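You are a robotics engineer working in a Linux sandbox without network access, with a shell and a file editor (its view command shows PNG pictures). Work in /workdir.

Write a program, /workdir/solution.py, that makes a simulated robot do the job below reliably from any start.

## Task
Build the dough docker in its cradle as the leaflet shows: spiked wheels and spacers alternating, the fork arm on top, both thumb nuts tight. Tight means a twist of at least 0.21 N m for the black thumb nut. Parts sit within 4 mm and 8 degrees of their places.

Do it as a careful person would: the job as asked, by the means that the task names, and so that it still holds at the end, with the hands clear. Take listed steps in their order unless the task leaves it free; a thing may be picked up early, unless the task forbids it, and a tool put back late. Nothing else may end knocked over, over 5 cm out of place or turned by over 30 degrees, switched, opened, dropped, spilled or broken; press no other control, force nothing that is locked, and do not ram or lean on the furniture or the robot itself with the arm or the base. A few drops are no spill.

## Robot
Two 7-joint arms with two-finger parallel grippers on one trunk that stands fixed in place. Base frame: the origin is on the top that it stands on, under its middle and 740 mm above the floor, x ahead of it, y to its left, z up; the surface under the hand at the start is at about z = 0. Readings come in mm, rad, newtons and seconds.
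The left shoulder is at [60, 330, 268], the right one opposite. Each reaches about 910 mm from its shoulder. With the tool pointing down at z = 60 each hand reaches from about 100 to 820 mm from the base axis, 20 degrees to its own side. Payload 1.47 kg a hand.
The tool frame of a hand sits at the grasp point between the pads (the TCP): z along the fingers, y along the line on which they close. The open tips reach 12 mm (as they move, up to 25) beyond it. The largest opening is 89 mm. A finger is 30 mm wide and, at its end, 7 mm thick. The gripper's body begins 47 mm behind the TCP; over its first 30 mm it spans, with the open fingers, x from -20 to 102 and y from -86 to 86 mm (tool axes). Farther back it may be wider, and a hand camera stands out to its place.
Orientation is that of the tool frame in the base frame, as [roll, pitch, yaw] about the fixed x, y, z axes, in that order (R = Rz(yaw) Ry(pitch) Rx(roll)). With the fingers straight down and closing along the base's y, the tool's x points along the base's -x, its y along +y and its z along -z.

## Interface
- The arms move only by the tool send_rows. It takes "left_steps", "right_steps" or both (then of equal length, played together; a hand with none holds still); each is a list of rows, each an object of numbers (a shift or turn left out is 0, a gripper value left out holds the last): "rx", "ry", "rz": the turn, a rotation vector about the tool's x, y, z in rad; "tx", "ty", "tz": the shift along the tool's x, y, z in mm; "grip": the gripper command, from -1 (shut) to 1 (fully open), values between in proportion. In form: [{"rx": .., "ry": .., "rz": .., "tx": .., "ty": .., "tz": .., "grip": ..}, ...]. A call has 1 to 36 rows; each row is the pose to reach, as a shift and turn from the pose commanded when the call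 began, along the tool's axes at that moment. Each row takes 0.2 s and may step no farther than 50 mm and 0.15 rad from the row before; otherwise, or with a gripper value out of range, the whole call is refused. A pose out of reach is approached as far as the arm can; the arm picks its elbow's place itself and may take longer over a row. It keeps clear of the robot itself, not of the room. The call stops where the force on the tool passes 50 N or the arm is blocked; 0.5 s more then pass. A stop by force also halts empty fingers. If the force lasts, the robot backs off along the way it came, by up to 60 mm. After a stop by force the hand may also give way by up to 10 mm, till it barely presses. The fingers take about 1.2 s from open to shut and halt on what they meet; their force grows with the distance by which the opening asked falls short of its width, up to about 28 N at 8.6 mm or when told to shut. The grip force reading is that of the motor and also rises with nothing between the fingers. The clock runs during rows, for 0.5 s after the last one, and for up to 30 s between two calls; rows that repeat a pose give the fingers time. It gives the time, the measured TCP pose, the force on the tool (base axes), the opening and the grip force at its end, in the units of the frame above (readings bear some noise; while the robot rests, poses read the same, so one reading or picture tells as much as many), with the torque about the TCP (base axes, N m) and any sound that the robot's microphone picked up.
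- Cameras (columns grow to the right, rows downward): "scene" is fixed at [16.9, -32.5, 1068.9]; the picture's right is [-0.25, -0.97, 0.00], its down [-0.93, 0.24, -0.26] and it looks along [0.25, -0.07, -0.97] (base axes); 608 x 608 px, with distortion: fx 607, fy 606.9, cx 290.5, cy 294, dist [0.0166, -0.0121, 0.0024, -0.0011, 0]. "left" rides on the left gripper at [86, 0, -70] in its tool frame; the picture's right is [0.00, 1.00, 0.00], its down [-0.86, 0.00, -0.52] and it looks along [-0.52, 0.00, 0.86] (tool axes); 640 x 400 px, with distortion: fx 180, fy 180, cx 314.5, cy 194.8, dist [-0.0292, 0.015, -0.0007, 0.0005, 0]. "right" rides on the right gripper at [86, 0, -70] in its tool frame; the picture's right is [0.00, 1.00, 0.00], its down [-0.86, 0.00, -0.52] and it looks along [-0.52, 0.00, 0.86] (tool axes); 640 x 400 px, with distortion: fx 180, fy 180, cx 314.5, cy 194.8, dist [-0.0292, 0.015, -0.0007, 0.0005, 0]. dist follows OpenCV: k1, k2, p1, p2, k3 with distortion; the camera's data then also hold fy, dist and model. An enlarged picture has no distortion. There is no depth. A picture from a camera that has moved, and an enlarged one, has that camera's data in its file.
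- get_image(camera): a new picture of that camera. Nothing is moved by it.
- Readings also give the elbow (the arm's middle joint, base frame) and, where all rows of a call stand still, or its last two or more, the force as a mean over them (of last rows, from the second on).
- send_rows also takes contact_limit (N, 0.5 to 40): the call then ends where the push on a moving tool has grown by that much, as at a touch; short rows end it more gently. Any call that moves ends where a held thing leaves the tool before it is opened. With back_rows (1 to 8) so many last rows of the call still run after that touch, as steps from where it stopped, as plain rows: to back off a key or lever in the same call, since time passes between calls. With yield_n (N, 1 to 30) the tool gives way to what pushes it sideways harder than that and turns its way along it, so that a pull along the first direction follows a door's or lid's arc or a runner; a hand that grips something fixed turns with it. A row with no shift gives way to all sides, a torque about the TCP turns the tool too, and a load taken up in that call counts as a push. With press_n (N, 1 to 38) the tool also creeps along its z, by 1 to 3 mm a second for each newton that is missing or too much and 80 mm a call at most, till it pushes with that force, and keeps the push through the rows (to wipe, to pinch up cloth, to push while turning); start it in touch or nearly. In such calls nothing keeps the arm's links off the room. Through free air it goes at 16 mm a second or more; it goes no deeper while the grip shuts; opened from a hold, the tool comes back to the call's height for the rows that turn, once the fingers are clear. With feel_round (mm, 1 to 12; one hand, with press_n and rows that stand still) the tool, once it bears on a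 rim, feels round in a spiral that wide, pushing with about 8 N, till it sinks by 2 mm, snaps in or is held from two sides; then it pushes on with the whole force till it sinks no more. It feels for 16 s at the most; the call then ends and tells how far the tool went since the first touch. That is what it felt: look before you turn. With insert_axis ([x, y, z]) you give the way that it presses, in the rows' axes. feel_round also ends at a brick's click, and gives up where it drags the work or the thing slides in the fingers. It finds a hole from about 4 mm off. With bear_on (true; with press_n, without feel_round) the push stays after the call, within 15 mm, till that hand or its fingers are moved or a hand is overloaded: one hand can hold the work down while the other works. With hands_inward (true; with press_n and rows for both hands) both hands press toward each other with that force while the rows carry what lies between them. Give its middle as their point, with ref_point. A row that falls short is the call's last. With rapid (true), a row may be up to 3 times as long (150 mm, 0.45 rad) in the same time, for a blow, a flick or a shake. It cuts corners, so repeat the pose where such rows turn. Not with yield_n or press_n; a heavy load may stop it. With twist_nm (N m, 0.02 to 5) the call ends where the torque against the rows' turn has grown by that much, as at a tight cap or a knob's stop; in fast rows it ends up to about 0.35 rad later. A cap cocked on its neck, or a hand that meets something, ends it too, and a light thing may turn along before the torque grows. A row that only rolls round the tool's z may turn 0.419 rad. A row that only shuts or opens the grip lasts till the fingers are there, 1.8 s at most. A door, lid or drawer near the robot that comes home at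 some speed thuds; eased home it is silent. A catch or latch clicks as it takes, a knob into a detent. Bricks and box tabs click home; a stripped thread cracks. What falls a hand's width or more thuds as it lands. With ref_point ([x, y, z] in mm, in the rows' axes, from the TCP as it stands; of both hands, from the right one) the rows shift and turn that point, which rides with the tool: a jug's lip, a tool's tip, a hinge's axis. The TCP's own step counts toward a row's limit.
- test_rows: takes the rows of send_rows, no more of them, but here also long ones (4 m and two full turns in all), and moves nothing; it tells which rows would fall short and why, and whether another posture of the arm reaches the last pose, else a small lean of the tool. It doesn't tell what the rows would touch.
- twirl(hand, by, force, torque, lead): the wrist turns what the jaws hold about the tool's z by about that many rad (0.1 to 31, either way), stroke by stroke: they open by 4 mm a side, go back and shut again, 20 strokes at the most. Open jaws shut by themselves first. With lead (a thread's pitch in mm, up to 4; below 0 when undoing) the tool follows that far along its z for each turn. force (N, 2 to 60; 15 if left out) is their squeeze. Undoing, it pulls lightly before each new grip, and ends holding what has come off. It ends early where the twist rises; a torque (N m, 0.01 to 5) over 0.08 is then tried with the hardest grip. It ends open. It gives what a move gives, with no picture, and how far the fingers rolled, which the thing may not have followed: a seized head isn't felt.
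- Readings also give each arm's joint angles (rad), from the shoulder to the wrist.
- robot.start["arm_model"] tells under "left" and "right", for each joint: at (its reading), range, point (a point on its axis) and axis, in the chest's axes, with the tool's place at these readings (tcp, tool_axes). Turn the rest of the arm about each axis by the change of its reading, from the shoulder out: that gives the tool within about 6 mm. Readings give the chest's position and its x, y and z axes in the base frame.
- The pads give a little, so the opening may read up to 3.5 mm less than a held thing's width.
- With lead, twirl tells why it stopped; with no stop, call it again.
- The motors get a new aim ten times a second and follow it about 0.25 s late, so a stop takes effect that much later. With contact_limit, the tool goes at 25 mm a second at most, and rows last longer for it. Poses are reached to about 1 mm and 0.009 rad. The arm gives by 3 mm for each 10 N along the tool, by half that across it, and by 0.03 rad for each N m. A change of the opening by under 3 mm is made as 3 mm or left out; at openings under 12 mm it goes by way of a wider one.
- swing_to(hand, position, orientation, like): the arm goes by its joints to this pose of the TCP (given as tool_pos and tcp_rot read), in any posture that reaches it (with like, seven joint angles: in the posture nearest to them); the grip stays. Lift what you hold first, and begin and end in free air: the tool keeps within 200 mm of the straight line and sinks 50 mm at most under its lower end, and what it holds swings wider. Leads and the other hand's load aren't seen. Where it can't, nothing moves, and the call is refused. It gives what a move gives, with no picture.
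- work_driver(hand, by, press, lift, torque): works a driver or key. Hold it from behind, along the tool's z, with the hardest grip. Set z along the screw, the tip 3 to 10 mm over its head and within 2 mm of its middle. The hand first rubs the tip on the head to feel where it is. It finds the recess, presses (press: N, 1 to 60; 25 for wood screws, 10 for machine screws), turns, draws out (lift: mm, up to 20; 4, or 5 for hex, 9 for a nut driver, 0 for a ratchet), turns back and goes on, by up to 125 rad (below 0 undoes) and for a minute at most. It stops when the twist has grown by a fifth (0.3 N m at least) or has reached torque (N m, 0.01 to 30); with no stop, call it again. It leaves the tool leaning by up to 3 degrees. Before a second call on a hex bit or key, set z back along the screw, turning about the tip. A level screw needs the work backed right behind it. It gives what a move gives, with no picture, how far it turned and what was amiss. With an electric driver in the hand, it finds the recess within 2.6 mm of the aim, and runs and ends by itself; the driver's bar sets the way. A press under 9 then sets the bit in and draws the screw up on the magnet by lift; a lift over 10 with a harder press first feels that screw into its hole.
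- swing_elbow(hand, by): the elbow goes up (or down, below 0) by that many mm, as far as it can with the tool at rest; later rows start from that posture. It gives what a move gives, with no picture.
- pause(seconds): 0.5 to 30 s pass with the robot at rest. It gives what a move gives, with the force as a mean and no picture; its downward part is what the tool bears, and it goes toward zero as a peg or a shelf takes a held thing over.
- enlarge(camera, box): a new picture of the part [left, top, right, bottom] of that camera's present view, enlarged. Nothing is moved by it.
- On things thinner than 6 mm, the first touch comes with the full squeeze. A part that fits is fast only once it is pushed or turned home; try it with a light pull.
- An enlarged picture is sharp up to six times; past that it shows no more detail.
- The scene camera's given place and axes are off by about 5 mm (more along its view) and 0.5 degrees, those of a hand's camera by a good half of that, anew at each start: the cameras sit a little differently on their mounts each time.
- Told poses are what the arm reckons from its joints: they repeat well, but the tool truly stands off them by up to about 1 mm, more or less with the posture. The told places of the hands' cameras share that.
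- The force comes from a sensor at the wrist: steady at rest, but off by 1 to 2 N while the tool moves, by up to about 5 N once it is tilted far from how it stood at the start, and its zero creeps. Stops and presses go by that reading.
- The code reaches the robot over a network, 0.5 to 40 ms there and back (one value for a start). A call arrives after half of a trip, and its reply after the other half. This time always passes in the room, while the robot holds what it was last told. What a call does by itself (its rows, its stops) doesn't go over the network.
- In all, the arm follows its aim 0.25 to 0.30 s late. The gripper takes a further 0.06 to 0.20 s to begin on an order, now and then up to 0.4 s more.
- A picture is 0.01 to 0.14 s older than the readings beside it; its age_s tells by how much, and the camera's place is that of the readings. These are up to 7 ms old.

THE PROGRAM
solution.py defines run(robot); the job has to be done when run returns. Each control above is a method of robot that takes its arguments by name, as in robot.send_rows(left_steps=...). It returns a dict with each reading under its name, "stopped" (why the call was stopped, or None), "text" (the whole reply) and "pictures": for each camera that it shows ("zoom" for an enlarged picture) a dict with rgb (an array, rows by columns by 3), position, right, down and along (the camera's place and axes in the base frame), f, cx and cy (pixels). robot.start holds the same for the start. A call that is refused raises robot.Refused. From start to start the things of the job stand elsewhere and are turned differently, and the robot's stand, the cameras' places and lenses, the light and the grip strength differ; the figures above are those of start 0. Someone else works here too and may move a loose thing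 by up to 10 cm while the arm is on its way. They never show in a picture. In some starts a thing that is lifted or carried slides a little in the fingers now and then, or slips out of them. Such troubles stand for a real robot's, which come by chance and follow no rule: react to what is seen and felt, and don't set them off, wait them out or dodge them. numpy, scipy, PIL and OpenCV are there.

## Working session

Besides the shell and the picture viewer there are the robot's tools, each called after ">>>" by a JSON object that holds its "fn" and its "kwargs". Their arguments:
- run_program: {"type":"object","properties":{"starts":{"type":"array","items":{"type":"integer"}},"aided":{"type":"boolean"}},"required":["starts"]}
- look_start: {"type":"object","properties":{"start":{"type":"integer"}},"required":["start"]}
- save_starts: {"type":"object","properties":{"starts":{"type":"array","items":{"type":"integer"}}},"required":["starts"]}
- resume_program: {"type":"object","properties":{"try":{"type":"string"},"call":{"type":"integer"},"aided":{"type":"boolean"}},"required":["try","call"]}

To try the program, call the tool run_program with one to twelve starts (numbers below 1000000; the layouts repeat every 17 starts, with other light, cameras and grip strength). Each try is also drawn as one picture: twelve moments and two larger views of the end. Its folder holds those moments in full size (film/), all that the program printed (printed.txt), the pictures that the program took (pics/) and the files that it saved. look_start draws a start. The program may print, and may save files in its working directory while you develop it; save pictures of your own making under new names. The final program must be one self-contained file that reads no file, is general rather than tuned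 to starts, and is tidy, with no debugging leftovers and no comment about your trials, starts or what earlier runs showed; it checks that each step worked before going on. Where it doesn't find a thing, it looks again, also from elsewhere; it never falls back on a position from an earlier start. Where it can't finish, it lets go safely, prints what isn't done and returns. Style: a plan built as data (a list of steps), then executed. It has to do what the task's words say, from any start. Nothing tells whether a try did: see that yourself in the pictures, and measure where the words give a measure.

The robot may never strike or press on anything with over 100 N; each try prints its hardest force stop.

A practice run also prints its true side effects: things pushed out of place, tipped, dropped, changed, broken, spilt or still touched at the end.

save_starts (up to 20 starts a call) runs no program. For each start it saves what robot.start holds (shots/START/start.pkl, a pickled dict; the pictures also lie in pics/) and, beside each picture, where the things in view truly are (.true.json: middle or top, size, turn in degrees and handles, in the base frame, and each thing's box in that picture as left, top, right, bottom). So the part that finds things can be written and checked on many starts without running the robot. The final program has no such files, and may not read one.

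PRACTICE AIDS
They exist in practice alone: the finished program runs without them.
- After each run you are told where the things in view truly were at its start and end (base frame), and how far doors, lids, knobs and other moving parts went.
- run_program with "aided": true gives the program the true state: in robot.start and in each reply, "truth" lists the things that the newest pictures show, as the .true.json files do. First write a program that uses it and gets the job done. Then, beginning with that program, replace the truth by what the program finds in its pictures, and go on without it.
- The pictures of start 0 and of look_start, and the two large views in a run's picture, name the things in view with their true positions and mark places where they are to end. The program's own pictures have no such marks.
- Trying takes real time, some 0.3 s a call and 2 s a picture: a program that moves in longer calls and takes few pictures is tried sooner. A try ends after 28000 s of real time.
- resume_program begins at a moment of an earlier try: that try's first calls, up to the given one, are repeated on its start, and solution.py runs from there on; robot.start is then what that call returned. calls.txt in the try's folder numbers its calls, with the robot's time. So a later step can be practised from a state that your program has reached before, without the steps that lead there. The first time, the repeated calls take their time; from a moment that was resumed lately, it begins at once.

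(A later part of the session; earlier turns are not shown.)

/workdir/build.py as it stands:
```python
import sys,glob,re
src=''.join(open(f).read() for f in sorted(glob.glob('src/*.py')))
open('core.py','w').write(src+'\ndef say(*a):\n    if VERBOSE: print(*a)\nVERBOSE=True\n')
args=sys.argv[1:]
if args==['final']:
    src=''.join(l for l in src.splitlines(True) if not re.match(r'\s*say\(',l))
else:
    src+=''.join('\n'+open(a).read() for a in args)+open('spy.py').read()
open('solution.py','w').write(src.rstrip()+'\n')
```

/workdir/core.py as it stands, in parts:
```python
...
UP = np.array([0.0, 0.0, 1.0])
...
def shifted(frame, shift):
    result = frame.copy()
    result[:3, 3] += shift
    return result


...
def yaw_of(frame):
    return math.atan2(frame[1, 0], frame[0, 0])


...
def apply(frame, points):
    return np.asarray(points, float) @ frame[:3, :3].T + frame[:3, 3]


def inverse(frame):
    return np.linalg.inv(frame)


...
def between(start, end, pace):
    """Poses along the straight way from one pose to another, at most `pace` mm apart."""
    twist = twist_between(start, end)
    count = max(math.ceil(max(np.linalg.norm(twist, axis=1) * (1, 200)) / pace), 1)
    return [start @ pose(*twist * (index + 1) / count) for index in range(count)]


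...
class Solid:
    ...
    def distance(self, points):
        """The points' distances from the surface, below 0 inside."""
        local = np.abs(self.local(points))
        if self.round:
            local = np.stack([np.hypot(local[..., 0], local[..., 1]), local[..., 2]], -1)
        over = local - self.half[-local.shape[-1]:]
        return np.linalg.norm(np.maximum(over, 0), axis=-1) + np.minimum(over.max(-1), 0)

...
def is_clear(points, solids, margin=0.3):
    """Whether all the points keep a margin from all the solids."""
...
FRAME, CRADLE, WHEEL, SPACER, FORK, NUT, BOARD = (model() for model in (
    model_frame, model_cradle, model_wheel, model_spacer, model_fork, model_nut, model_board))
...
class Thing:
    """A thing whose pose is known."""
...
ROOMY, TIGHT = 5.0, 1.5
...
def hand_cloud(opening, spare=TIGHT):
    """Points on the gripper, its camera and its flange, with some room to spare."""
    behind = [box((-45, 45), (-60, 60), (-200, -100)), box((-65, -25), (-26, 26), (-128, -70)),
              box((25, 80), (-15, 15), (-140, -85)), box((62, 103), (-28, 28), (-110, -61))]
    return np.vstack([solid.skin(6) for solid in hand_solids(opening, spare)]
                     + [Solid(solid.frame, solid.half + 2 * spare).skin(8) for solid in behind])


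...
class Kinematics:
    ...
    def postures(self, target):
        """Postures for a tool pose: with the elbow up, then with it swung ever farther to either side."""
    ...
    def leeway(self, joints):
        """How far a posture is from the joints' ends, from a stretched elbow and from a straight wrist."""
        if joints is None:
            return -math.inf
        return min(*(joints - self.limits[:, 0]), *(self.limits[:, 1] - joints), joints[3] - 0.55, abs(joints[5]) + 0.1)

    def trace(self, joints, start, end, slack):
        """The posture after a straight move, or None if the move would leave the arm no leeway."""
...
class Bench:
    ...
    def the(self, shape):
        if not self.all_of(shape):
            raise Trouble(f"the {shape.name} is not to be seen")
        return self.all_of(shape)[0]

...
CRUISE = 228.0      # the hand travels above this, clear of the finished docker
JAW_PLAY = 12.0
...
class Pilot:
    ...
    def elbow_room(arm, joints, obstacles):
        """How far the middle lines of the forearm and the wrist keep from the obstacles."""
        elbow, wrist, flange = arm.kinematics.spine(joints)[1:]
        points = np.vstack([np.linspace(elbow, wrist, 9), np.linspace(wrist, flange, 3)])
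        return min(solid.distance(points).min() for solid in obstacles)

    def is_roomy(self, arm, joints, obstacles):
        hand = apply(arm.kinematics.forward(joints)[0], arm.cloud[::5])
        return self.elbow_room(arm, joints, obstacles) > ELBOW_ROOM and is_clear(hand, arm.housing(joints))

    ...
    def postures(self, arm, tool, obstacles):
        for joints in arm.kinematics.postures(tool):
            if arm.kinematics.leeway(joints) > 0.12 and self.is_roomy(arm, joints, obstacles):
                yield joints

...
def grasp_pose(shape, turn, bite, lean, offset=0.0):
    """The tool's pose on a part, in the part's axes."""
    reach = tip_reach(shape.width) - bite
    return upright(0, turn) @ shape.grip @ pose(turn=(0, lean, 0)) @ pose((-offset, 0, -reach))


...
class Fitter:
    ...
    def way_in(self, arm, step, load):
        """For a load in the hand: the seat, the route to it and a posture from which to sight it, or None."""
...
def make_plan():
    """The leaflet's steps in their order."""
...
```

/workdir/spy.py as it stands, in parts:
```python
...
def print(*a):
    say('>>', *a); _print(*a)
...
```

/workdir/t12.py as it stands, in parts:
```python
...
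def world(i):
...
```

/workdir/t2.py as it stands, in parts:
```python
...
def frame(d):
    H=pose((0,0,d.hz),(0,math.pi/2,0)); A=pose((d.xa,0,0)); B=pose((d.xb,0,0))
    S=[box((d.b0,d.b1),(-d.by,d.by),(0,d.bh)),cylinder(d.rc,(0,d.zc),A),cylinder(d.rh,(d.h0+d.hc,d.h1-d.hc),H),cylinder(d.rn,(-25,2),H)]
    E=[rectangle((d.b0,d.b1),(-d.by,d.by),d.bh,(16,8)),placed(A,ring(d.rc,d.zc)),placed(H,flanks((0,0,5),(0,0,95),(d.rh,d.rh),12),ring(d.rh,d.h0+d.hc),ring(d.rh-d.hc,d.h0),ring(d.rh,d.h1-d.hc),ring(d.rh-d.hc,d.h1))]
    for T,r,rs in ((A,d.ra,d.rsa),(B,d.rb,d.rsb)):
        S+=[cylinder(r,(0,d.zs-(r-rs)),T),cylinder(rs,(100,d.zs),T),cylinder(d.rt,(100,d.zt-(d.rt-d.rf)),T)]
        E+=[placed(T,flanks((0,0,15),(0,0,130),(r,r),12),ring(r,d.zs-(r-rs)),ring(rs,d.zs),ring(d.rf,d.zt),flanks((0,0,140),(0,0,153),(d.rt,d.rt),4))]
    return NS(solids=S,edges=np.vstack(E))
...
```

```bash
cd /workdir && cat src/h_scout.py; sed -n 1,45p src/d_view.py
```

```text
# ---------------------------------------------------------------- finding things

KINDS = (CRADLE, FRAME, WHEEL, SPACER, FORK, NUT)
TILE = grid(np.linspace(-150, 150, 5), np.linspace(-160, 160, 5), [0])


class Scout:
    """Finds the things with the hands' cameras and keeps the bench's knowledge of them fresh."""

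    def __init__(self, robot, bench, pilot):
        self.robot, self.bench, self.pilot = robot, bench, pilot
        self.surveyed = False

    def look(self, arm, thing, points=None, margin=16.0):
        """A view of a thing from where the hand is, framing all of it or just some points."""
        points = thing.hull if points is None else points
        around = points[::5, None] + margin * compass(np.arange(4) * math.pi / 2)
        return arm.look(around.reshape(-1, 3)).behind(self.bench.screens(thing))

    def views_of(self, thing):
        """Goes to see a thing from two sides, as far as that can be done."""
        views, arms = [], self.bench.arms
        for _ in range(2):
            arm = self.pilot.go_and_see(thing.hull, self.bench.screens(thing), arms, [view.eye for view in views])
            if arm:
                views.append(self.look(arm, thing))
                arms = [arm]
        return views

    def tiles(self, middles):
        """Goes to see the area round each point; returns the arm, its view and the area for each."""
        tiles = []
        for middle in middles:
            area = apply(upright((*middle[:2], BOARD_TOP), yaw_of(self.bench.board)), TILE)
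            arm = self.pilot.go_and_see(area, self.bench.screens(), self.bench.arms, height=290.0)
            if arm:
                tiles.append((arm, arm.look(area), area))
        return tiles

    def sweep(self, rows=(-110, 90), columns=(-375, -125, 125, 375)):
        """Tiles over the whole board and the top around it."""
        middles = [(x, y, 0) for index, y in enumerate(columns) for x in rows[::(-1) ** index]]
        return self.tiles(apply(self.bench.board, middles))

    def hints(self, shape, sightings, flat_only):
        """Poses at which a shape seems to lie among the spots seen, the likeliest first."""
        found = []
        for spot, view in sightings:
            if self.is_vacant(spot):
                score, frame = recognise(shape, spot, [view], flat_only=flat_only)
                if score > (SURE if flat_only else HINT):
                    found.append(((score - HINT) * view.shows(apply(frame, shape.hull)).mean() ** 2, frame))
        say('hints', shape.name, flat_only, [(round(s, 2), f[:3, 3].round().tolist()) for s, f in sorted(found, key=lambda e: -e[0])][:14])
        return [frame for _, frame in sorted(found, key=lambda entry: -entry[0])]

    def sightings(self, shape, tiles):
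        views = [(view.behind(self.bench.screens()), area) for _, view, area in tiles]
        return [(spot, view) for view, area in views for spot in spots(shape, view, area)]

    def is_vacant(self, frame):
        return is_clear(frame[None, :3, 3], self.bench.solids(), 2)

    def examine(self, shape, guess):
        """Looks at a likely place from two sides; returns the support and the pose that the shape has there."""
        views = self.views_of(Thing(shape, guess))
        score, frame = recognise(shape, guess, views, radius=12) if views else (0.0, guess)
        say('EXAMINE', shape.name, round(score, 2), frame[:3, 3], 'yaw %.1f tilt %.1f' % (math.degrees(yaw_of(frame)), math.degrees(tilt_of(frame))))
        return score, frame

    def note(self, shape, score, frame):
        if score > SURE and self.is_vacant(frame) and self.bench.missing(shape) > 0:
            self.bench.add(Thing(shape, frame))

    def find(self, shape, tiles):
        """Examines the places where the tiles seem to show a shape, until none of its kind is missing.
        A doubtful find counts only if no better one turns up."""
        tried, doubtful, sightings = [], [], self.sightings(shape, tiles)
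        weights = ((1,), (5 * (shape.size > 100),))
        for flat_only in (True, False):
            for guess in self.hints(shape, sightings, flat_only):
                is_new = all(np.linalg.norm(twist_between(other, guess) * weights) > 12 for other in tried)
                if is_new and self.is_vacant(guess):
                    tried.append(guess)
                    score, frame = self.examine(shape, guess)
                    if score > CLEAR or score > SURE and tilt_of(frame) < 0.05 and abs(shape.gap(frame)) < 4:
                        self.note(shape, score, frame)
                    else:
                        doubtful.append((score, frame))
                if self.bench.missing(shape) <= 0:
                    return
        for score, frame in sorted(doubtful, key=lambda entry: -entry[0]):
            self.note(shape, score, frame)

    def search(self, *rounds):
        """Looks for whatever is missing: in the given rounds of tiles, then all over from two sets of viewpoints."""
        for take_tiles in (*rounds, lambda: self.sweep((-210, -10, 170), (-480, -240, 0, 240, 480)), self.sweep):
            wanted = [shape for shape in KINDS if self.bench.missing(shape) > 0]
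            if wanted:
                tiles = take_tiles()
                for shape in wanted:
                    self.find(shape, tiles)

    def search_near(self, place):
        self.search(lambda: self.tiles([place]), self.sweep)

    def calibrate(self, arm, guess):
        """Works out how the hand's camera truly sits, from six views of the cradle; returns the cradle's pose."""
        cradle, views, fits = Thing(CRADLE, guess), [], []
        for index in range(6):
            if self.pilot.go_and_see(cradle.hull, self.bench.rig, [arm], [view.eye for view in views[-1:]],
                                     heading=index * math.pi / 3, height=(255.0, 330.0)[index % 2]):
                views.append(self.look(arm, cradle))
        for turn in (0, math.pi):
            copies = [copy.copy(view) for view in views]
            level = upright((*guess[:2, 3], BOARD_TOP - CRADLE.foot(np.eye(4))), yaw_of(guess) + turn)
            frame, mend = fit(CRADLE, level, copies, LYING * (1, 1, 0, 1, 1, 1), 8.0, CAMERA_PLAY)
            fits.append((support(CRADLE, frame, copies), frame, mend))
        score, frame, mend = max(fits, key=lambda entry: entry[0])
        say('CALIBRATE', arm.name, [round(f[0], 2) for f in fits], frame[:3, 3], 'tilt %.2f' % math.degrees(tilt_of(frame)), mend[:3, 3], np.degrees(turn_of(mend)))
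        if score < SURE + 0.1:
            raise Trouble(f"the {arm.name} camera's views of the cradle do not agree")
        arm.mend = arm.mend @ mend
        return frame

    def level(self):
        """Corrects the cameras' heights, so that the things that lie flat rest on their floors."""
        gaps = [thing.shape.gap(upright(thing.position)) for thing in self.bench.things if tilt_of(thing.frame) < 0.05]
        gap = float(np.median(gaps + [0.0]))
        say('LEVEL', gap, np.array(gaps))
        for item in self.bench.things + self.bench.holders:
            item.frame = shifted(item.frame, -gap * UP)
        for arm in self.bench.arms:
            arm.mend = inverse(arm.mount) @ pose((0, 0, gap)) @ arm.mount @ arm.mend

    def survey(self):
        """Finds the board, tunes both cameras and finds all the things."""
        bench = self.bench
        bench.things, bench.holders = [], []
        for arm in bench.arms:
            arm.mend = np.eye(4)
        pictures = [self.robot.get_image(camera=camera)["pictures"][camera] for camera in ("scene", "left", "right")]
        bench.board = board_pose([View(picture) for picture in pictures])
        if bench.board is None:
            raise Trouble("the board is not to be seen")
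        self.pilot.choose_parking()
        tiles = self.sweep()
        guesses = self.hints(CRADLE, self.sightings(CRADLE, tiles), flat_only=False)
        if not guesses:
            raise Trouble("the cradle is not to be seen")
        for arm in sorted(bench.arms, key=lambda arm: arm.parked):
            guesses[0] = self.calibrate(arm, guesses[0])
        bench.add(Thing(CRADLE, guesses[0]))
        for arm, view, _ in tiles:
            view.frame = view.frame @ arm.mend
        bench.board = fit(BOARD, bench.board, [view.behind(bench.rig) for _, view, _ in tiles], BOARD_PLAY, 25)[0]
        say('BOARD', bench.board[:3, 3], math.degrees(yaw_of(bench.board)))
        self.search(lambda: tiles)
        self.level()
        self.surveyed = True

    def follow(self, thing, views):
        """Refines a thing's pose from fresh views, and forgets the thing if it is no longer there."""
        score, frame = best_match(thing.shape, [thing.frame], level_shifts(6), views, SETTLED)
        say('follow', thing.shape.name, round(score, 2), frame[:3, 3], 'by', frame[:3, 3] - thing.position, np.degrees(twist_between(thing.frame, frame)[1]))
        if score < SURE - 0.08:
            self.bench.things.remove(thing)
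            raise Trouble(f"the {thing.shape.name} is no longer where it was")
        thing.frame = frame


# ---------------------------------------------------------------- pictures

FAINT_EDGE = 0.08


def camera_frame(picture):
    """The told pose of a picture's camera: x to the right, y down, z along its view."""
    result = np.eye(4)
    axes = np.column_stack([picture["right"], picture["down"], picture["along"]])
    result[:3, :3] = Rotation.from_matrix(axes).as_matrix()
    result[:3, 3] = picture["position"]
    return result


def lookup(image, pixels):
    """An image's values at pixels given in an array of rows by columns by 2."""
    return cv2.remap(image, pixels.astype(np.float32), None, cv2.INTER_LINEAR, borderMode=cv2.BORDER_REPLICATE)


def slant_field(image, sigma):
    """Each pixel's edge normal at twice its angle, as long as the edge is clear (0 to 1)."""
    dx, dy = (cv2.Sobel(image, -1, *order, scale=1 / 8) for order in ((1, 0), (0, 1)))
    xx, yy, xy = (dx * dx).sum(-1), (dy * dy).sum(-1), (dx * dy).sum(-1)
    faint = (FAINT_EDGE * (image.mean(-1) + 20) / (2 * sigma + 1)) ** 2
    return np.dstack([xx - yy, 2 * xy]) / (xx + yy + faint)[..., None]


def slant(directions):
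    """What slant_field holds on a clear edge that runs in the given direction."""
    x, y = unit(directions).T
    return np.column_stack([y * y - x * x, -2 * x * y])


class View:
    """A picture, its camera's pose, and the solids known to stand in front of the camera."""

    def __init__(self, picture, mend=np.eye(4), screens=()):
        self.rgb = picture["rgb"]
        self.frame = camera_frame(picture) @ mend
        self.focal = np.array([picture["f"], picture.get("fy", picture["f"])])
        self.middle = np.array([picture["cx"], picture["cy"]])
        self.distortion = picture.get("dist")
        self.size = np.array(self.rgb.shape[1::-1])
        self.screens = list(screens)
        self.blurred, self.slants = {}, {}
```

```bash
cd /workdir && cat src/i_fitter.py src/j_plan.py; cat o1.txt o2.txt; nproc
```

```text
# ---------------------------------------------------------------- handling the parts

ATTEMPTS = 12
TIGHTENING = 0.3        # N m, comfortably over the 0.21 asked for
THREAD_PITCH = 1.0
STROKE = 2.5            # how far the wrist turns a nut in one go
LEANS = np.radians(np.arange(-180, 180, 15))
STEEPEST = -0.55        # the tool's z points at least this much downward in a grasp
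LAYING_LEANS = (-0.7, 0.85)
# Where a part is tried on its guide, along the tool's x and y; it is sighted anew for each row.
# The camera looks along x, so that is the less certain way.
TAPS = (((-0.4, 0), (-0.4, 0), (0.5, 0), (-1.3, 0)),
        ((0, 0), (-0.4, 0.8), (-0.4, -0.8), (1.3, 0), (-2.1, 0)),
        ((-0.4, 0), (0.7, 0.9), (-1.3, -0.9), (0.7, -0.9), (-1.3, 0.9), (2.2, 0), (-3.0, 0), (0, 1.7), (0, -1.7)))


@dataclass(eq=False)
class Step:
    """One part to be fitted."""
    words: str
    shape: Shape
    host: Shape
    seat: np.ndarray        # the part's final pose in the host's axes
    guide_top: float        # the height, on the host, of the pocket's rim or of the stud's tip
    thread: float = 0.0     # how far above its seat it comes to rest before it is screwed down

    @property
    def entry(self):
        """The height above the seat at which the part hangs just clear of its guide."""
        return self.guide_top + 12 - self.shape.foot(self.seat)

    def release(self, grasp):
        """The height above the seat at which the stud would come too near the gripper's body."""
        return max(self.guide_top - 40 - (self.seat @ grasp)[2, 3], 0.0)

    def at(self, host, seat, height):
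        return host.frame @ pose((0, 0, height)) @ seat


def grasp_pose(shape, turn, bite, lean, offset=0.0):
    """The tool's pose on a part, in the part's axes."""
    reach = tip_reach(shape.width) - bite
    return upright(0, turn) @ shape.grip @ pose(turn=(0, lean, 0)) @ pose((-offset, 0, -reach))


def righted(thing):
    """The same pose of a part with its better side up: square on its floor if it lies flat, and else,
    if the part is round, with its y axis level."""
    shape, frame = thing.shape, thing.frame
    if shape.reversible and frame[2, 2] < 0:
        frame = frame @ pose(turn=(math.pi, 0, 0))
    flat = upright(thing.position, yaw_of(frame))
    if tilt_of(frame) < 0.04 and abs(shape.gap(flat)) < 3:
        return shifted(flat, -shape.gap(flat) * UP)
    return frame if shape.period else frame @ upright(0, math.atan2(frame[2, 1], frame[2, 0]))


class Fitter:
    """Picks the parts up and fits them."""

    def __init__(self, bench, pilot, scout):
        self.bench, self.pilot, self.scout = bench, pilot, scout
        self.failed = []        # tool poses at which a pick came to nothing
        self.taken_from = None  # where the part in the hand lay
        self.offered = None     # the arm that has held this step's part over its guide, and the seat

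    # ---- planning

    def awkwardness(self, arm, tool):
        """Low where the last joint stands near its middle."""
        inward = arm.kinematics.shoulder - tool[:3, 3]
        return abs(wrap(heading_of(tool) - math.atan2(inward[1], inward[0])))

    def way_in(self, arm, step, load):
        """For a load in the hand: the seat, the route to it and a posture from which to sight it, or None."""
        host, grasp = self.bench.the(step.host), inverse(load.frame)
        release = step.release(grasp)

        def cost(seat):
            beside_post = abs(abs(heading_of(seat @ grasp)) - 2.3)
            return beside_post + 0.3 * self.awkwardness(arm, host.frame @ seat @ grasp)

        for seat in sorted((step.seat @ upright(0, turn) for turn in step.shape.turns), key=cost):
            route = self.pilot.route(arm, step.at(host, seat, release) @ grasp, load, TIGHT, step.entry - release)
            for aside in (0.55, -0.55) if route else ():
                lookout = shifted(route.top, 85 * compass(heading_of(route.top) + aside))
                joints = arm.kinematics.trace(route.joints, route.top, lookout, 0.08)
                if joints is not None and is_clear(apply(lookout, arm.cloud), self.pilot.obstacles(arm), 8):
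                    return seat, route, lookout, joints
        return None

    def way_to(self, arm, thing, grasp, spare):
        goal = thing.frame @ grasp
        if any(np.linalg.norm(twist_between(other, goal) * ((1,), (30,))) < 10 for other in self.failed):
            return None
        return self.pilot.route(arm, goal, Thing(thing.shape, inverse(grasp)), spare, spared=[thing])

    def square_hold(self, arm, style, thing, spare):
        """A grasp from which the part can be fitted and the route to it, or None."""
        grasps = [grasp_pose(thing.shape, turn, *style) for turn in thing.shape.turns]
        for grasp in sorted(grasps, key=lambda grasp: self.awkwardness(arm, thing.frame @ grasp)):
            route = (thing.frame @ grasp)[2, 2] < STEEPEST and self.way_to(arm, thing, grasp, spare)
            if route:
                return grasp, route
        return None

    def any_hold(self, arm, thing):
        """The grasp from which a part can best be laid down flat, and the route to it, or None."""
        shape, options = thing.shape, []
        near = [solid for solid in self.bench.obstacles(thing) if solid.distance(thing.position) < 70]
        tips = np.vstack([hand_cloud(shape.width + play, TIGHT) for play in (0, JAW_PLAY)])
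        tips = tips[tips[:, 2] > tip_reach(shape.width) - 14]
        offsets, bites = grid((0, 4, -4, 6, -6, 8, -8, 10, -10, 12.5, -12.5), np.arange(8, -0.6, -0.5)).T
        points = tips + np.column_stack([-offsets, 0 * bites, bites])[:, None]
        line = np.linspace(-4, 4, 9)[:, None]       # where the pads can meet the part, along its z
        for turn, lean in itertools.product(shape.turns, LEANS):
            tool = thing.frame @ grasp_pose(shape, turn, 0.0, lean)
            if tool[2, 2] < STEEPEST and abs(tool[2, 1]) < 0.5:
                free = np.all([solid.distance(apply(tool, points)).min(1) > 0.35 for solid in near], axis=0)
                depths = free * np.clip(np.minimum(bites + line * math.cos(lean), FINGER_HALF_WIDTH - np.abs(
                    offsets + line * math.sin(lean))), 0, 8).mean(0)
                best = depths.argmax()
                left_over = abs(lean - np.clip(lean, *LAYING_LEANS))
                if depths[best] > 1:
                    cost = (10 * left_over + abs(lean) + 3 * abs(tool[2, 1]) + 3 / depths[best]
                            + 0.2 * self.awkwardness(arm, tool))
                    options.append((cost, grasp_pose(shape, turn, bites[best], lean, offsets[best])))
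        for _, grasp in sorted(options, key=lambda option: option[0]):
            route = self.way_to(arm, thing, grasp, TIGHT)
            if route:
                return grasp, route
        return None

    def way_down(self, arm, load, taker):
        """A route on which to lay a load on a free spot of the board within the taker's easy reach, or None."""
        bench, shape = self.bench, load.shape
        if shape is FRAME:      # it stays upright only on its own stand
            return self.pilot.route(arm, self.taken_from @ inverse(load.frame), load, TIGHT)
        spots = apply(bench.board, grid(np.arange(-120, 121, 20), np.arange(-400, 401, 20), [0]))
        crowd = bench.holders + bench.solids()
        room = np.min([solid.distance(spots + height * UP) for solid in crowd for height in (5, 60, 120)], axis=0)
        for hand in (arm, taker):
            distance = np.linalg.norm((spots - hand.kinematics.shoulder)[:, :2], axis=1)
            room[(distance < 270) | (distance > 610)] = 0
        costs = np.linalg.norm(spots - arm.tool[:3, 3], axis=1) / 5 - np.minimum(room - shape.size, 55)
        axis = load.frame[:3, 2]
        lean = np.clip(math.atan2(axis[0], -axis[2]), *LAYING_LEANS)
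        cloud = np.vstack([hand_cloud(shape.width), load.hull])
        for index in [index for index in np.argsort(costs) if room[index] > shape.size + 15][:40]:
            tools = [tool_pose(spots[index], heading, lean) for heading in np.arange(12) * math.pi / 6]
            for tool in sorted(tools, key=lambda tool: self.awkwardness(arm, tool)):
                tool = shifted(tool, spots[index] - (tool @ load.frame)[:3, 3])
                tool = shifted(tool, (BOARD_TOP + 1 - apply(tool, cloud)[:, 2].min()) * UP)
                route = self.pilot.route(arm, tool, load, TIGHT)
                if route:
                    return route
        return None

    # ---- moving

    def settle(self, arm, goal, short=3.0):
        """Goes gently down to a goal; a touch a little short of it is good enough."""
        if arm.line(goal, 2.5, contact_limit=5.0) and np.linalg.norm(goal[:3, 3] - arm.tool[:3, 3]) > short:
            raise Trouble(f"the {arm.name} hand met something on its way down")

    def pick(self, arm, thing, grasp, route):
        shape = thing.shape
        say('PICK', arm.name, shape.name, thing.position, 'heading %.0f tilt %.0f' % (math.degrees(heading_of(route.goal)), 180 - math.degrees(tilt_of(route.goal))), inverse(grasp)[:3, 3])
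        self.failed.append(route.goal)
        self.pilot.travel(arm, route.joints, route.top, route.way_out)
        arm.open_to(shape.width + JAW_PLAY)
        views = [self.scout.look(arm, thing)]
        self.scout.follow(thing, views)
        arm.glide(shifted(thing.frame @ grasp, route.rise * UP + 20 * route.way_out))
        views.append(self.scout.look(arm, thing))
        self.scout.follow(thing, views)
        goal = thing.frame @ grasp
        arm.glide(shifted(goal, route.rise * UP))
        self.bench.things.remove(thing)
        self.settle(arm, goal)
        arm.send([{"grip": -1.0}], arm.aim)
        width = arm.opening
        if abs(width - shape.width) > 3:
            arm.open_to(shape.width + JAW_PLAY)
            raise Trouble(f"the fingers shut to {width:.0f} mm, which is not the {shape.name}")
        arm.load, self.taken_from = Thing(shape, inverse(arm.tool) @ thing.frame), thing.frame
        self.pilot.rise(arm)
        self.failed.pop()

    def lay_down(self, arm, taker):
        """Lays what the hand holds on a free spot; returns how it should now lie."""
        load = arm.load
        route = self.way_down(arm, load, taker)
        if route is None:
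            raise Trouble(f"there is no free spot for the {load.shape.name}")
        say('LAY', (route.goal @ load.frame)[:3, 3], 'tilt %.0f' % math.degrees(tilt_of(route.goal @ load.frame)))
        self.pilot.travel(arm, route.joints, route.top, route.way_out)
        arm.glide(shifted(route.goal, route.rise * UP))
        self.settle(arm, route.goal, short=15.0)
        arm.open_to(load.shape.width + JAW_PLAY)
        return arm.tool @ load.frame

    def restage(self, arm, taker):
        """Lays what the hand holds down and looks how it came to lie."""
        shape, self.offered = arm.load.shape, None
        guess = self.lay_down(arm, taker)
        self.scout.note(shape, *self.scout.examine(shape, guess))
        self.scout.search_near(guess[:3, 3])

    def fetch(self, step):
        """Gets a part squarely into a hand that can fit it, first moving the part if it lies awkwardly."""
        shape = step.shape
        for _ in range(5):
            arms = sorted(self.bench.arms, key=lambda arm: arm.parked)
            takers = [(arm, style) for style in shape.styles for arm in arms
                      if self.way_in(arm, step, Thing(shape, inverse(grasp_pose(shape, 0.0, *style))))]
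            if not takers:
                raise Trouble(f"neither hand can reach the {shape.name}'s place")
            self.bench.the(shape)
            host = self.bench.the(step.host)
            parts = sorted(self.bench.all_of(shape), key=lambda part: level_distance(part.position, host.position))
            for part in parts:
                part.frame = righted(part)
            for spare, part, (arm, style) in itertools.product((ROOMY, TIGHT), parts, takers):
                hold = self.square_hold(arm, style, part, spare)
                if hold:
                    self.pick(arm, part, *hold)
                    return arm
            self.move_aside(parts, takers[0][0])
        raise Trouble(f"the {shape.name} will not lie so that it can be taken")

    def move_aside(self, parts, taker):
        for part in parts:
            for arm in sorted(self.bench.arms, key=lambda arm: level_distance(arm.kinematics.shoulder, part.position)):
                hold = part.shape is not FRAME and self.any_hold(arm, part)
                if hold:
                    self.pick(arm, part, *hold)
                    self.restage(arm, taker)
                    return
        self.failed.clear()
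        self.bench.things = [thing for thing in self.bench.things if thing not in parts]
        raise Trouble(f"neither hand can get hold of the {parts[0].shape.name}")

    def sight(self, arm, host, views):
        """Measures anew where the host stands and how the part sits in the fingers."""
        load, tool = arm.load, arm.tool
        held = Thing(load.shape, tool @ load.frame)
        underside = held.hull[held.hull[:, 2] < held.hull[:, 2].min() + 12]
        guides = host.hull[np.linalg.norm((host.hull - underside.mean(0)) * (1, 1, 2), axis=1) < 95]
        view = self.scout.look(arm, host, np.vstack([underside, guides]), 6.0)
        self.scout.follow(host, views + [view.behind(held.solids)])
        score, frame = settle_on(load.shape, held.frame, view)
        if score < CLEAR:
            pad = pose((0, 0, tip_reach(load.shape.width) - 5))
            pitches = np.linspace(-0.3, 0.3, 2 * math.ceil(load.shape.size / 8) + 1)
            guesses = [tool @ pad @ pose(turn=(0, pitch, 0)) @ inverse(pad) @ load.frame for pitch in pitches]
            slides = grid(np.arange(-9, 9.1, 1.5), [0], np.arange(-9, 9.1, 1.5)) @ tool[:3, :3].T
            slid = settle_on(load.shape, best_match(load.shape, guesses, slides, [view], HELD, 8)[1], view)
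            if slid[0] > score + 0.04:
                score, frame = slid
        say('held', round(score, 2), (inverse(tool) @ frame)[:3, 3], 'by', (inverse(tool) @ frame - load.frame)[:3, 3], np.degrees(tool[:3, :3].T @ turn_of(frame @ inverse(held.frame))))
        if score < HINT:
            raise Trouble(f"the {load.shape.name} cannot be made out in the fingers")
        load.frame = inverse(tool) @ frame

    def insert(self, arm, step):
        """Lowers the part in the hand onto its guide and lets go."""
        host, load = self.bench.the(step.host), arm.load
        way = self.way_in(arm, step, load)
        if way is None:
            raise Trouble(f"the {step.shape.name} cannot be fitted the way it is held")
        seat, route, lookout, joints = way

        def tool_at(height):
            return step.at(host, seat, height) @ inverse(load.frame)

        self.pilot.travel(arm, joints, lookout)
        views = [self.scout.look(arm, host).behind(Thing(load.shape, arm.tool @ load.frame).solids)]
        self.scout.follow(host, views)
        arm.line(route.top)
        arm.way_out, self.offered = route.way_out, (arm, seat)
        for offsets in TAPS:
            arm.glide(tool_at(step.entry + 3))
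            self.sight(arm, host, views)
            release, height = step.release(inverse(load.frame)), step.entry - 8
            for offset in offsets:
                arm.glide(tool_at(height + 4) @ pose((*offset, 0)))
                arm.line(tool_at(release or step.thread - 2.5) @ pose((*offset, 0)), 2.0, contact_limit=4.0)
                height = (inverse(host.frame @ seat) @ arm.tool @ load.frame)[2, 3]
                say('height', round(height, 2), 'of', round(release, 1), step.thread, offset, 'at', (inverse(arm.tool) @ step.at(host, seat, height) - load.frame)[:2, 3] * -1)
                if height < release + step.thread + 2.5:
                    arm.open_to(step.shape.width + JAW_PLAY)
                    return
        raise Trouble(f"the {step.shape.name} does not go onto its place")

    def return_to(self, arm, step):
        """Brings the open hand back over a nut that sits on its stud."""
        host = self.bench.the(step.host)
        nut = Thing(step.shape, step.at(host, step.seat, step.thread))
        hold = self.square_hold(arm, step.shape.styles[0], nut, TIGHT)
        if hold is None:
            raise NoWay(f"the {arm.name} hand cannot get back to the nut")
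        self.pilot.travel(arm, hold[1].joints, hold[1].top)
        arm.open_to(step.shape.width + JAW_PLAY)
        self.scout.follow(host, [self.scout.look(arm, host)])

    def tighten(self, arm, step):
        """Screws a nut down until the wrist feels the tightening torque. The hand is wound back first,
        so that its strokes keep to the middle of the wrist's range and leave the elbow at rest."""
        host, height = self.bench.the(step.host), step.thread
        for _ in range(8):
            turn, back = heading_of(inverse(host.frame) @ arm.tool), arm.roll + STROKE / 2
            for share in (0.5, 1.0) if abs(back) > 1.5 else (1.0,):
                grasp = grasp_pose(step.shape, turn + share * back, *step.shape.styles[0])
                arm.glide(step.at(host, step.seat, height + 4) @ grasp)
            self.settle(arm, step.at(host, step.seat, height) @ grasp)
            stopped = arm.call("twirl", hand=arm.name, by=6 * STROKE, force=15, torque=TIGHTENING, lead=THREAD_PITCH)
            if stopped and "torque" in stopped:
                return
            if stopped:
                raise Trouble(f"turning the nut was stopped: {stopped}")
            height = max(height - THREAD_PITCH * arm.readings["fingers rolled"] / (2 * math.pi), 0.0)
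        raise Trouble("the nut turns without getting tight")

    def check(self, arm, step, seat):
        """Sees that the part sits on its seat, and books it as built."""
        bench, shape, host = self.bench, step.shape, self.bench.the(step.host)
        self.pilot.rise(arm)
        for take_views in (lambda: [self.scout.look(arm, host, Thing(shape, host.frame @ seat).hull, 25.0)],
                           lambda: self.scout.views_of(host)):
            views = take_views()
            guesses = [host.frame @ seat @ upright(0, turn) for turn in (0, -0.17, 0.17)]
            shifts = np.arange(-3, step.entry, 1.5)[:, None] * host.frame[:3, 2]
            score, frame = best_match(shape, guesses, shifts, [view.behind(host.solids) for view in views], LYING)
            error = inverse(host.frame @ seat) @ frame
            say('CHECK', step.words, round(score, 2), error[:3, 3], np.degrees(turn_of(error)))
            if score > HINT and math.hypot(*error[:2, 3]) < 3 and -5 < error[2, 3] < 3 and tilt_of(error) < 0.1:
                if shape is FRAME:
                    bench.things.remove(host)
                    bench.things.append(Thing(FRAME, frame))
                    bench.built.append(Thing(CRADLE, inverse(frame) @ host.frame))
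                else:
                    bench.built.append(Thing(shape, seat))
                return
        if score > SURE and shape in (FRAME, FORK):     # these can be taken off again
            bench.things.append(Thing(shape, frame))
        raise Trouble(f"the {shape.name} is not on its seat")

    def perform(self, step):
        """Fits a part, unless one has left the hand over the guide and lies nowhere else, and checks it."""
        holder = next((arm for arm in self.bench.arms if arm.load), None)
        if holder or not self.offered or self.bench.missing(step.shape) <= 0:
            self.offered = None
            self.insert(holder or self.fetch(step), step)
        elif step.thread:
            self.return_to(self.offered[0], step)
        arm, seat = self.offered
        if step.thread:
            self.tighten(arm, step)
        self.check(arm, step, seat)

    def take_stock(self):
        """Takes the hand up and finds what is missing; if nothing is, what the hand holds is laid down to be
        taken afresh."""
        arm = min(self.bench.arms, key=lambda arm: arm.parked)
        self.pilot.rise(arm)
        if not self.scout.surveyed:
            self.scout.survey()
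        elif any(self.bench.missing(shape) > 0 for shape in KINDS):
            self.scout.search_near(arm.tool[:3, 3])
        elif arm.load and arm.load.shape is not FRAME:
            self.restage(arm, arm)

    def accomplish(self, step):
        """Tries a step until it is done or the attempts are used up; tells whether it is done."""
        self.offered, self.failed = None, []
        for attempt in range(ATTEMPTS):
            try:
                if attempt or not self.scout.surveyed:
                    self.take_stock()
                self.perform(step)
                return True
            except Trouble as trouble:
                print(f"Trouble with the {step.words}: {trouble}.")
        return False

    def withdraw(self):
        """Leaves the hands empty and clear of the work."""
        for arm in sorted(self.bench.arms, key=lambda arm: arm.parked) if self.scout.surveyed else ():
            try:
                if arm.load:
                    self.lay_down(arm, arm)
                self.pilot.park(arm)
            except Trouble as trouble:
                print(f"Trouble in withdrawing: {trouble}.")


# ---------------------------------------------------------------- the job

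def make_plan():
    """The leaflet's steps in their order."""
    plan = [Step("frame in the cradle", FRAME, CRADLE, SEAT, POCKET_DEPTH)]
    height = COLLAR_TOP
    for index in range(WHEEL.count + SPACER.count):
        shape = (WHEEL, SPACER)[index % 2]
        half = -shape.foot(np.eye(4))
        plan.append(Step(f"{shape.name} {index // 2 + 1} on the axle", shape, FRAME,
                         AXLE @ pose((0, 0, height + half)), STUD_TOP))
        height += 2 * half
    plan.append(Step("fork arm on the studs", FORK, FRAME, (AXLE + POST) / 2 @ pose((0, 0, SHOULDER + 3)), STUD_TOP))
    for name, column in (("axle", AXLE), ("post", POST)):
        plan.append(Step(f"thumb nut tight on the {name}", NUT, FRAME, column @ pose((0, 0, SHOULDER + 15)),
                         STUD_TOP, thread=5.4))
    return plan


def run(robot):
    readings = dict(robot.start)
    bench = Bench(robot.start, [Arm(robot, readings, name) for name in ("right", "left")])
    pilot = Pilot(bench)
    fitter = Fitter(bench, pilot, Scout(robot, bench, pilot))
    plan = make_plan()
    while plan and fitter.accomplish(plan[0]):
        plan.pop(0)
    fitter.withdraw()
    print("Not done: " + "; ".join(step.words for step in plan) + "." if plan else "The dough docker is built.")
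0 park [np.float64(-0.7), np.float64(-0.7)] cradle [ 301. -226.   24.] 37 {'thumb nut': 2}
    lr:R | r:R | lr:R | r:R | lr:rA-15[10.   0.  22.4] | r:R | lr:rA-15[10.   0.  22.4] | r:R | lr:rA-15[10.   0.  22.4] | r:R | lr:NOHOLD | r:R | lr:rA-15[10.  -0.  22.4] | r:R | r:R | lr | lr 169s
1 park [np.float64(-0.7), np.float64(-0.7)] cradle [ 517. -243.   22.] 176 {'thumb nut': 2}
    lr:R | r:R | r:R | r:R | r:R | r:R | r:R | r:R | r:R | r:R | r:rA-30[12.5 -0.  22.9] | r:R | r:rA-15[10.   0.  22.4] | r:R | r:R | r | r 43s
2 park [np.float64(-0.7), np.float64(-0.7)] cradle [352. -70.  24.] -113 {'thumb nut': 2}
    lr:R | lr:R | lr:R | lr:R | lr:R | lr:L | lr:R | lr:R | lr:rA-30[12.5 -0.  22.9] | lr:R | lr:rA-15[10.   0.  22.4] | lr:L | lr:rA-15[10.  -0.  22.4] | lr:R | lr:R | lr | lr 92s
3 park [np.float64(-0.7), np.float64(-0.7)] cradle [ 317. -232.   24.] 45 {'thumb nut': 2}
    lr:R | lr:R | lr:R | lr:R | lr:R | lr:R | lr:R | lr:R | lr:R | lr:R | lr:rA-15[10.   0.  22.4] | lr:R | lr:rA-15[10.   0.  22.4] | lr:R | lr:R | lr | lr 63s
4 park [np.float64(-0.7), np.float64(-0.7)] cradle [ 320. -125.   24.] -54 {'thumb nut': 2}
    r:R | lr:R | lr:R | lr:R | lr:R | lr:R | lr:R | lr:R | lr:rA-15[10.  -0.  22.4] | lr:R | lr:rA-30[12.5  0.  22.9] | lr:R | lr:rA-15[10.   0.  22.4] | lr:R | lr:R | lr | lr 81s
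5 park [np.float64(-0.7), np.float64(-0.7)] cradle [ 334. -207.   24.] 101 {'thumb nut': 2}
    lr:R | lr:R | lr:R | lr:R | lr:R | lr:R | lr:R | lr:R | lr:R | lr:R | lr:R | lr:R | lr:rA-30[12.5  0.  22.9] | lr:R | lr:R | lr | lr 18s
6 park [np.float64(-0.7), np.float64(-0.5)] cradle [ 344. -321.   24.] 77 {'thumb nut': 2}
    lr:R | r:R | r:R | r:R | r:R | r:R | r:R | r:R | r:R | r:R | r:rA-15[10.   0.  22.4] | r:R | r:rA-30[12.5  0.  22.9] | r:R | r:R | r | r 59s
7 park [np.float64(-0.7), np.float64(-0.7)] cradle [ 386. -231.   24.] 19 {'thumb nut': 2}
    r:R | lr:R | lr:R | lr:R | lr:R | lr:R | lr:R | lr:R | lr:R | lr:R | lr:R | lr:R | lr:rA-15[10.  -0.  22.4] | lr:R | lr:R | lr | lr 26s
8 park [np.float64(-0.7), np.float64(-0.7)] cradle [ 305. -150.   24.] -90 {'thumb nut': 2}
    r:R | lr:R | lr:R | lr:R | lr:R | lr:R | lr:R | lr:R | lr:R | lr:R | lr:R | lr:R | lr:rA-30[12.5 -0.  22.9] | lr:R | lr:R | lr | lr 18s
9 park [np.float64(-0.7), np.float64(-0.7)] cradle [251. -10.  24.] 2 {'thumb nut': 2}
    lr:R | lr:R | lr:R | lr:R | lr:R | lr:L | lr:rA-15[10.  -0.  22.4] | lr:R | lr:NOHOLD | lr:R | lr:rA-30[12.5  0.  22.9] | lr:R | lr:rA-15[10.   0.  22.4] | lr:R | lr:R | lr | lr 121s
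10 park [np.float64(-0.7), np.float64(-0.7)] cradle [ 375. -150.   24.] 133 {'thumb nut': 2}
    lr:R | lr:R | lr:R | lr:R | lr:R | lr:L | lr:R | lr:R | lr:R | lr:R | lr:rA-15[10.  -0.  22.4] | lr:R | lr:rA-30[ 6.  -0.  17.9] | lr:R | lr:R | lr | lr 30s
11 park [np.float64(-0.7), np.float64(-0.7)] cradle [296. -89.  24.] 9 {'thumb nut': 2}
    lr:R | lr:R | lr:R | lr:R | lr:R | lr:L | lr:R | lr:R | lr:rA-30[12.5  0.  22.9] | lr:R | lr:rA-30[12.5 -0.  22.9] | lr:R | lr:rA-15[10.   0.  22.4] | lr:R | lr:R | lr | lr 56s
12 park [np.float64(-0.7), np.float64(-0.7)] cradle [ 359. -187.   24.] 177 {'thumb nut': 2}
2
```

```bash
cd /workdir && python3 build.py && cat d2.py && cat > t13.py <<'E'
from t12 import *
i=12
bench,pilot,f=world(i)
fr=bench.the(FRAME); print('frame',fr.position,math.degrees(yaw_of(fr.frame)), [a.kinematics.shoulder for a in bench.arms])
step=make_plan()[0]
for st in FRAME.styles:
  for arm in bench.arms:
    wi=f.way_in(arm,step,Thing(FRAME,inverse(grasp_pose(FRAME,0,*st))))
    g=grasp_pose(FRAME,0,*st); goal=fr.frame@g
    obstacles=pilot.obstacles(arm,fr)
    hand=np.vstack([hand_cloud(27+p,TIGHT) for p in (0,JAW_PLAY)])
    cl=[(round(s.distance(apply(goal,hand)).min(),1),s.frame[:3,3].round(),s.half) for s in obstacles if s.distance(apply(goal,hand)).min()<3]
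    print(st,arm.name,'way_in',bool(wi),'goal',goal[:3,3].round(),'blocked',cl)
    for wo in (UP,-goal[:3,2]):
        near=shifted(goal,25*UP); climb=max(CRUISE-apply(near,hand)[:,2].min(),30); top=shifted(near,wo*climb/wo[2])
        for j in arm.kinematics.postures(top):
            k=arm.kinematics
            j2=k.trace(j,top,near,0.08); j3=None if j2 is None else k.trace(j2,near,goal,0.08)
            print('   ',j.round(2),'lee %.2f'%k.leeway(j),'elb %.0f'%pilot.elbow_room(arm,j,obstacles),pilot.is_roomy(arm,j,obstacles),None if j3 is None else (round(k.leeway(j3),2),round(pilot.elbow_room(arm,j3,obstacles)),pilot.is_roomy(arm,j3,obstacles)))
        cloud=np.vstack([hand,Thing(FRAME,inverse(g)).hull])
        print('   path',[is_clear(apply(t,cloud),obstacles) for t in between(near,top,20)])
E
OMP_NUM_THREADS=1 python3 t13.py
```

```text
import pickle,glob,json,re,math,numpy as np,cv2
from PIL import Image
from dev import tile, truth, start
import core
from core import *
np.set_printoptions(precision=2,suppress=True,linewidth=200)
def load(run,st=None):
    f=sorted(glob.glob(f'runs/{run:03d}_start{"*" if st is None else st}/log.pkl'))[0]
    D=pickle.load(open(f,'rb')); D['pics']={}
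    for c in D['calls']:
        for k,p in c['reply']['pictures'].items():
            p['rgb']=cv2.imdecode(p['png'],1); p['cam']=c['args']['camera']; p['state']=c['state']; D['pics'][c['n']]=p
    return D
def view_old(D,n,mend=np.eye(4)):
    p=D['pics'][n]; c=p['cam']
    if c=='scene': return View(p)
    s=D['start']; T=pose(s[c+'_tool_pos'],Rotation.from_euler('xyz',s[c+'_tcp_rot']).as_rotvec())
    mount=inverse(T)@camera_frame(s['pictures'][c])
    return View(p,mend,camera_frame(p)@inverse(mount),p['state'][c+'_grip_width'])
def ortho(v,c,z,hx,hy,res,yaw=0,grid=None):
    xs=np.arange(-hx,hx,res); ys=np.arange(hy,-hy,-res); U,V=np.meshgrid(xs,ys)
    X=np.stack([c[0]+U*np.cos(yaw)-V*np.sin(yaw),c[1]+U*np.sin(yaw)+V*np.cos(yaw),0*U+z],-1)
    uv=v.project(X).astype(np.float32)
    im=np.clip(cv2.remap(v.rgb,uv[...,0],uv[...,1],cv2.INTER_CUBIC),0,255).astype(np.uint8)
    if grid:
        for g in np.arange(-2000,2000,grid):
            u=int(round((g+hx)/res)); w=int(round((hy-g)/res))
            if 0<=u<im.shape[1]: im[::4,u]=(255,0,0); cv2.putText(im,'%g'%g,(u+2,12),0,.4,(255,255,0))
            if 0<=w<im.shape[0]: im[w,::4]=(255,0,0); cv2.putText(im,'%g'%g,(2,w-2),0,.4,(255,255,0))
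    return im
def F(i): return np.array([t for t in truth(i%17) if t['name']=='docker frame'][0]['centre'])
def label(im,s):
    im=np.ascontiguousarray(im); cv2.putText(im,str(s),(4,im.shape[0]-6),0,.5,(0,255,0),1); return im
frame [ 420.  -465.    17.7] -90.0 [array([  60.2, -329.9,  268.1]), array([ 60.2, 330.1, 268.1])]
(13.0, 0.58) right way_in False goal [ 420. -479.  106.] blocked []
    [-0.67 -0.03  0.    2.02  0.45  1.54 -2.34] lee 0.71 elb 148 True (np.float64(0.55), 148, True)
    [ 0.81 -0.22 -1.39  2.03  0.27  1.46 -2.18] lee 0.88 elb 148 True (np.float64(0.85), 148, True)
    [-2.17 -0.2   1.41  2.    0.59  1.63 -2.48] lee 0.57 elb 148 True (np.float64(0.3), 148, True)
    [ 0.91 -0.41 -1.41  2.04  0.12  1.43 -2.03] lee 1.02 elb 148 True (np.float64(0.91), 148, True)
    [-2.29 -0.41  1.43  1.98  0.72  1.75 -2.61] lee 0.45 elb 148 True (np.float64(0.23), 148, True)
    [ 1.   -0.67 -1.39  2.04 -0.1   1.43 -1.83] lee 1.12 elb 138 True (np.float64(0.92), 143, True)
    [-2.38 -0.65  1.38  1.95  0.87  1.92 -2.74] lee 0.31 elb 148 True (np.float64(0.13), 148, True)
   path [True, True, True, True, True, True, True]
    [-0.8   0.16  0.    1.78  0.39  1.63 -2.43] lee 0.62 elb 65 False (np.float64(0.55), 148, True)
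    [-1.68  0.26  0.98  1.8   0.23  1.57 -2.29] lee 0.77 elb 65 False (np.float64(0.75), 148, True)
    [ 0.07  0.27 -0.98  1.77  0.55  1.72 -2.58] lee 0.48 elb 65 False (np.float64(0.39), 148, True)
    [-1.92  0.45  1.32  1.8   0.05  1.55 -2.13] lee 0.93 elb 65 False (np.float64(0.91), 148, True)
    [ 0.29  0.46 -1.32  1.75  0.7   1.83 -2.71] lee 0.34 elb 65 False (np.float64(0.25), 148, True)
    [-1.98  0.67  1.51  1.8  -0.14  1.56 -1.95] lee 1.07 elb 62 False (np.float64(0.92), 144, True)
    [ 0.34  0.67 -1.51  1.72  0.85  1.97 -2.83] lee 0.23 elb 65 False (np.float64(0.13), 148, True)
   path [True, True, True, True, True, True, True, True]
(13.0, 0.58) left way_in False goal [ 420. -479.  106.] blocked []
   path [True, True, True, False, False, False, False]
   path [True, True, True, True, True, True, True, True]
(13.0, 0.3) right way_in False goal [ 420. -476.  107.] blocked []
    [-0.54 -0.17  0.    2.14  0.26  1.34 -2.19] lee 0.86 elb 201 True (np.float64(0.75), 173, True)
    [ 0.4  -0.28 -0.85  2.15  0.07  1.31 -2.01] lee 1.01 elb 201 True (np.float64(0.71), 174, True)
    [-1.48 -0.27  0.85  2.13  0.45  1.41 -2.36] lee 0.70 elb 201 True (np.float64(0.78), 173, True)
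    [ 0.74 -0.47 -1.11  2.15 -0.13  1.31 -1.83] lee 1.01 elb 200 True (np.float64(0.77), 171, True)
    [-1.83 -0.46  1.11  2.11  0.61  1.52 -2.5 ] lee 0.55 elb 201 True (np.float64(0.51), 176, True)
    [ 0.94 -0.7  -1.19  2.13 -0.35  1.37 -1.63] lee 1.02 elb 192 True (np.float64(0.8), 175, True)
    [-2.04 -0.69  1.18  2.08  0.78  1.67 -2.66] lee 0.39 elb 196 True (np.float64(0.26), 180, True)
   path [True, True, True, True, True, True, True]
    [-0.61 -0.1   0.    2.06  0.25  1.36 -2.26] lee 0.80 elb 163 True (np.float64(0.75), 173, True)
    [ 0.56 -0.24 -1.08  2.07  0.05  1.33 -2.08] lee 0.97 elb 163 True (np.float64(0.68), 174, True)
    [-1.79 -0.23  1.08  2.05  0.43  1.43 -2.42] lee 0.63 elb 163 True (np.float64(0.78), 172, True)
    [ 0.81 -0.44 -1.25  2.07 -0.14  1.34 -1.91] lee 1.09 elb 163 True (np.float64(0.77), 171, True)
    [-2.06 -0.43  1.25  2.03  0.59  1.53 -2.56] lee 0.49 elb 163 True (np.float64(0.41), 178, True)
    [ 0.96 -0.67 -1.28  2.06 -0.35  1.4  -1.72] lee 1.10 elb 160 True (np.float64(0.79), 174, True)
    [-2.21 -0.67  1.27  2.01  0.76  1.68 -2.72] lee 0.34 elb 163 True (np.float64(0.24), 181, True)
   path [True, True, True, True, True, True, True]
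(13.0, 0.3) left way_in True goal [ 420. -476.  107.] blocked []
   path [False, False, False, False, False, False, False]
   path [False, False, False, False, False, False, False]
(13.0, 0.8) right way_in False goal [ 420. -481.  104.] blocked []
    [-0.75  0.1   0.    1.93  0.56  1.7  -2.42] lee 0.63 elb 112 True (np.float64(0.45), 112, True)
    [-1.84  0.24  1.18  1.95  0.41  1.6  -2.28] lee 0.78 elb 112 True (np.float64(0.76), 112, True)
    [ 0.33  0.25 -1.18  1.91  0.7   1.82 -2.56] lee 0.49 elb 112 True (np.float64(0.2), 112, True)
    [-2.01  0.44  1.44  1.96  0.25  1.54 -2.12] lee 0.93 elb 106 True (np.float64(0.87), 109, True)
    [ 0.47  0.45 -1.43  1.89  0.82  1.95 -2.68] lee 0.37 elb 112 True (np.float64(0.13), 112, True)
    [ 1.1  -0.69 -1.56  1.97  0.05  1.5  -1.93] lee 1.13 elb 97 True (np.float64(1.02), 102, True)
    [-2.65 -0.67  1.56  1.86  0.94  2.11 -2.8 ] lee 0.25 elb 112 True None
   path [True, True, True, True, True, True, True]
    [-0.93  0.45  0.    1.45  0.47  1.89 -2.5 ] lee 0.56 elb -20 False (np.float64(0.46), 112, True)
    [-1.3   0.49  0.5   1.47  0.32  1.83 -2.37] lee 0.69 elb -20 False (np.float64(0.57), 112, True)
    [-0.55  0.49 -0.5   1.43  0.62  1.98 -2.62] lee 0.43 elb -20 False (np.float64(0.36), 112, True)
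    [-1.57  0.6   0.88  1.48  0.16  1.79 -2.23] lee 0.82 elb -21 False (np.float64(0.72), 112, True)
    [-0.3   0.61 -0.89  1.41  0.77  2.09 -2.74] lee 0.32 elb -20 False (np.float64(0.24), 112, True)
    [-1.74  0.78  1.21  1.48 -0.04  1.78 -2.06] lee 0.93 elb -29 False (np.float64(0.96), 105, True)
    [-0.16  0.79 -1.22  1.38  0.94  2.24 -2.86] lee 0.20 elb -20 False (np.float64(0.09), 112, True)
   path [True, True, True, True, True, False, False, False, False, False]
(13.0, 0.8) left way_in False goal [ 420. -481.  104.] blocked []
   path [True, True, True, True, False, False, False]
   path [True, True, True, True, True, False, False, False, False, False]
```

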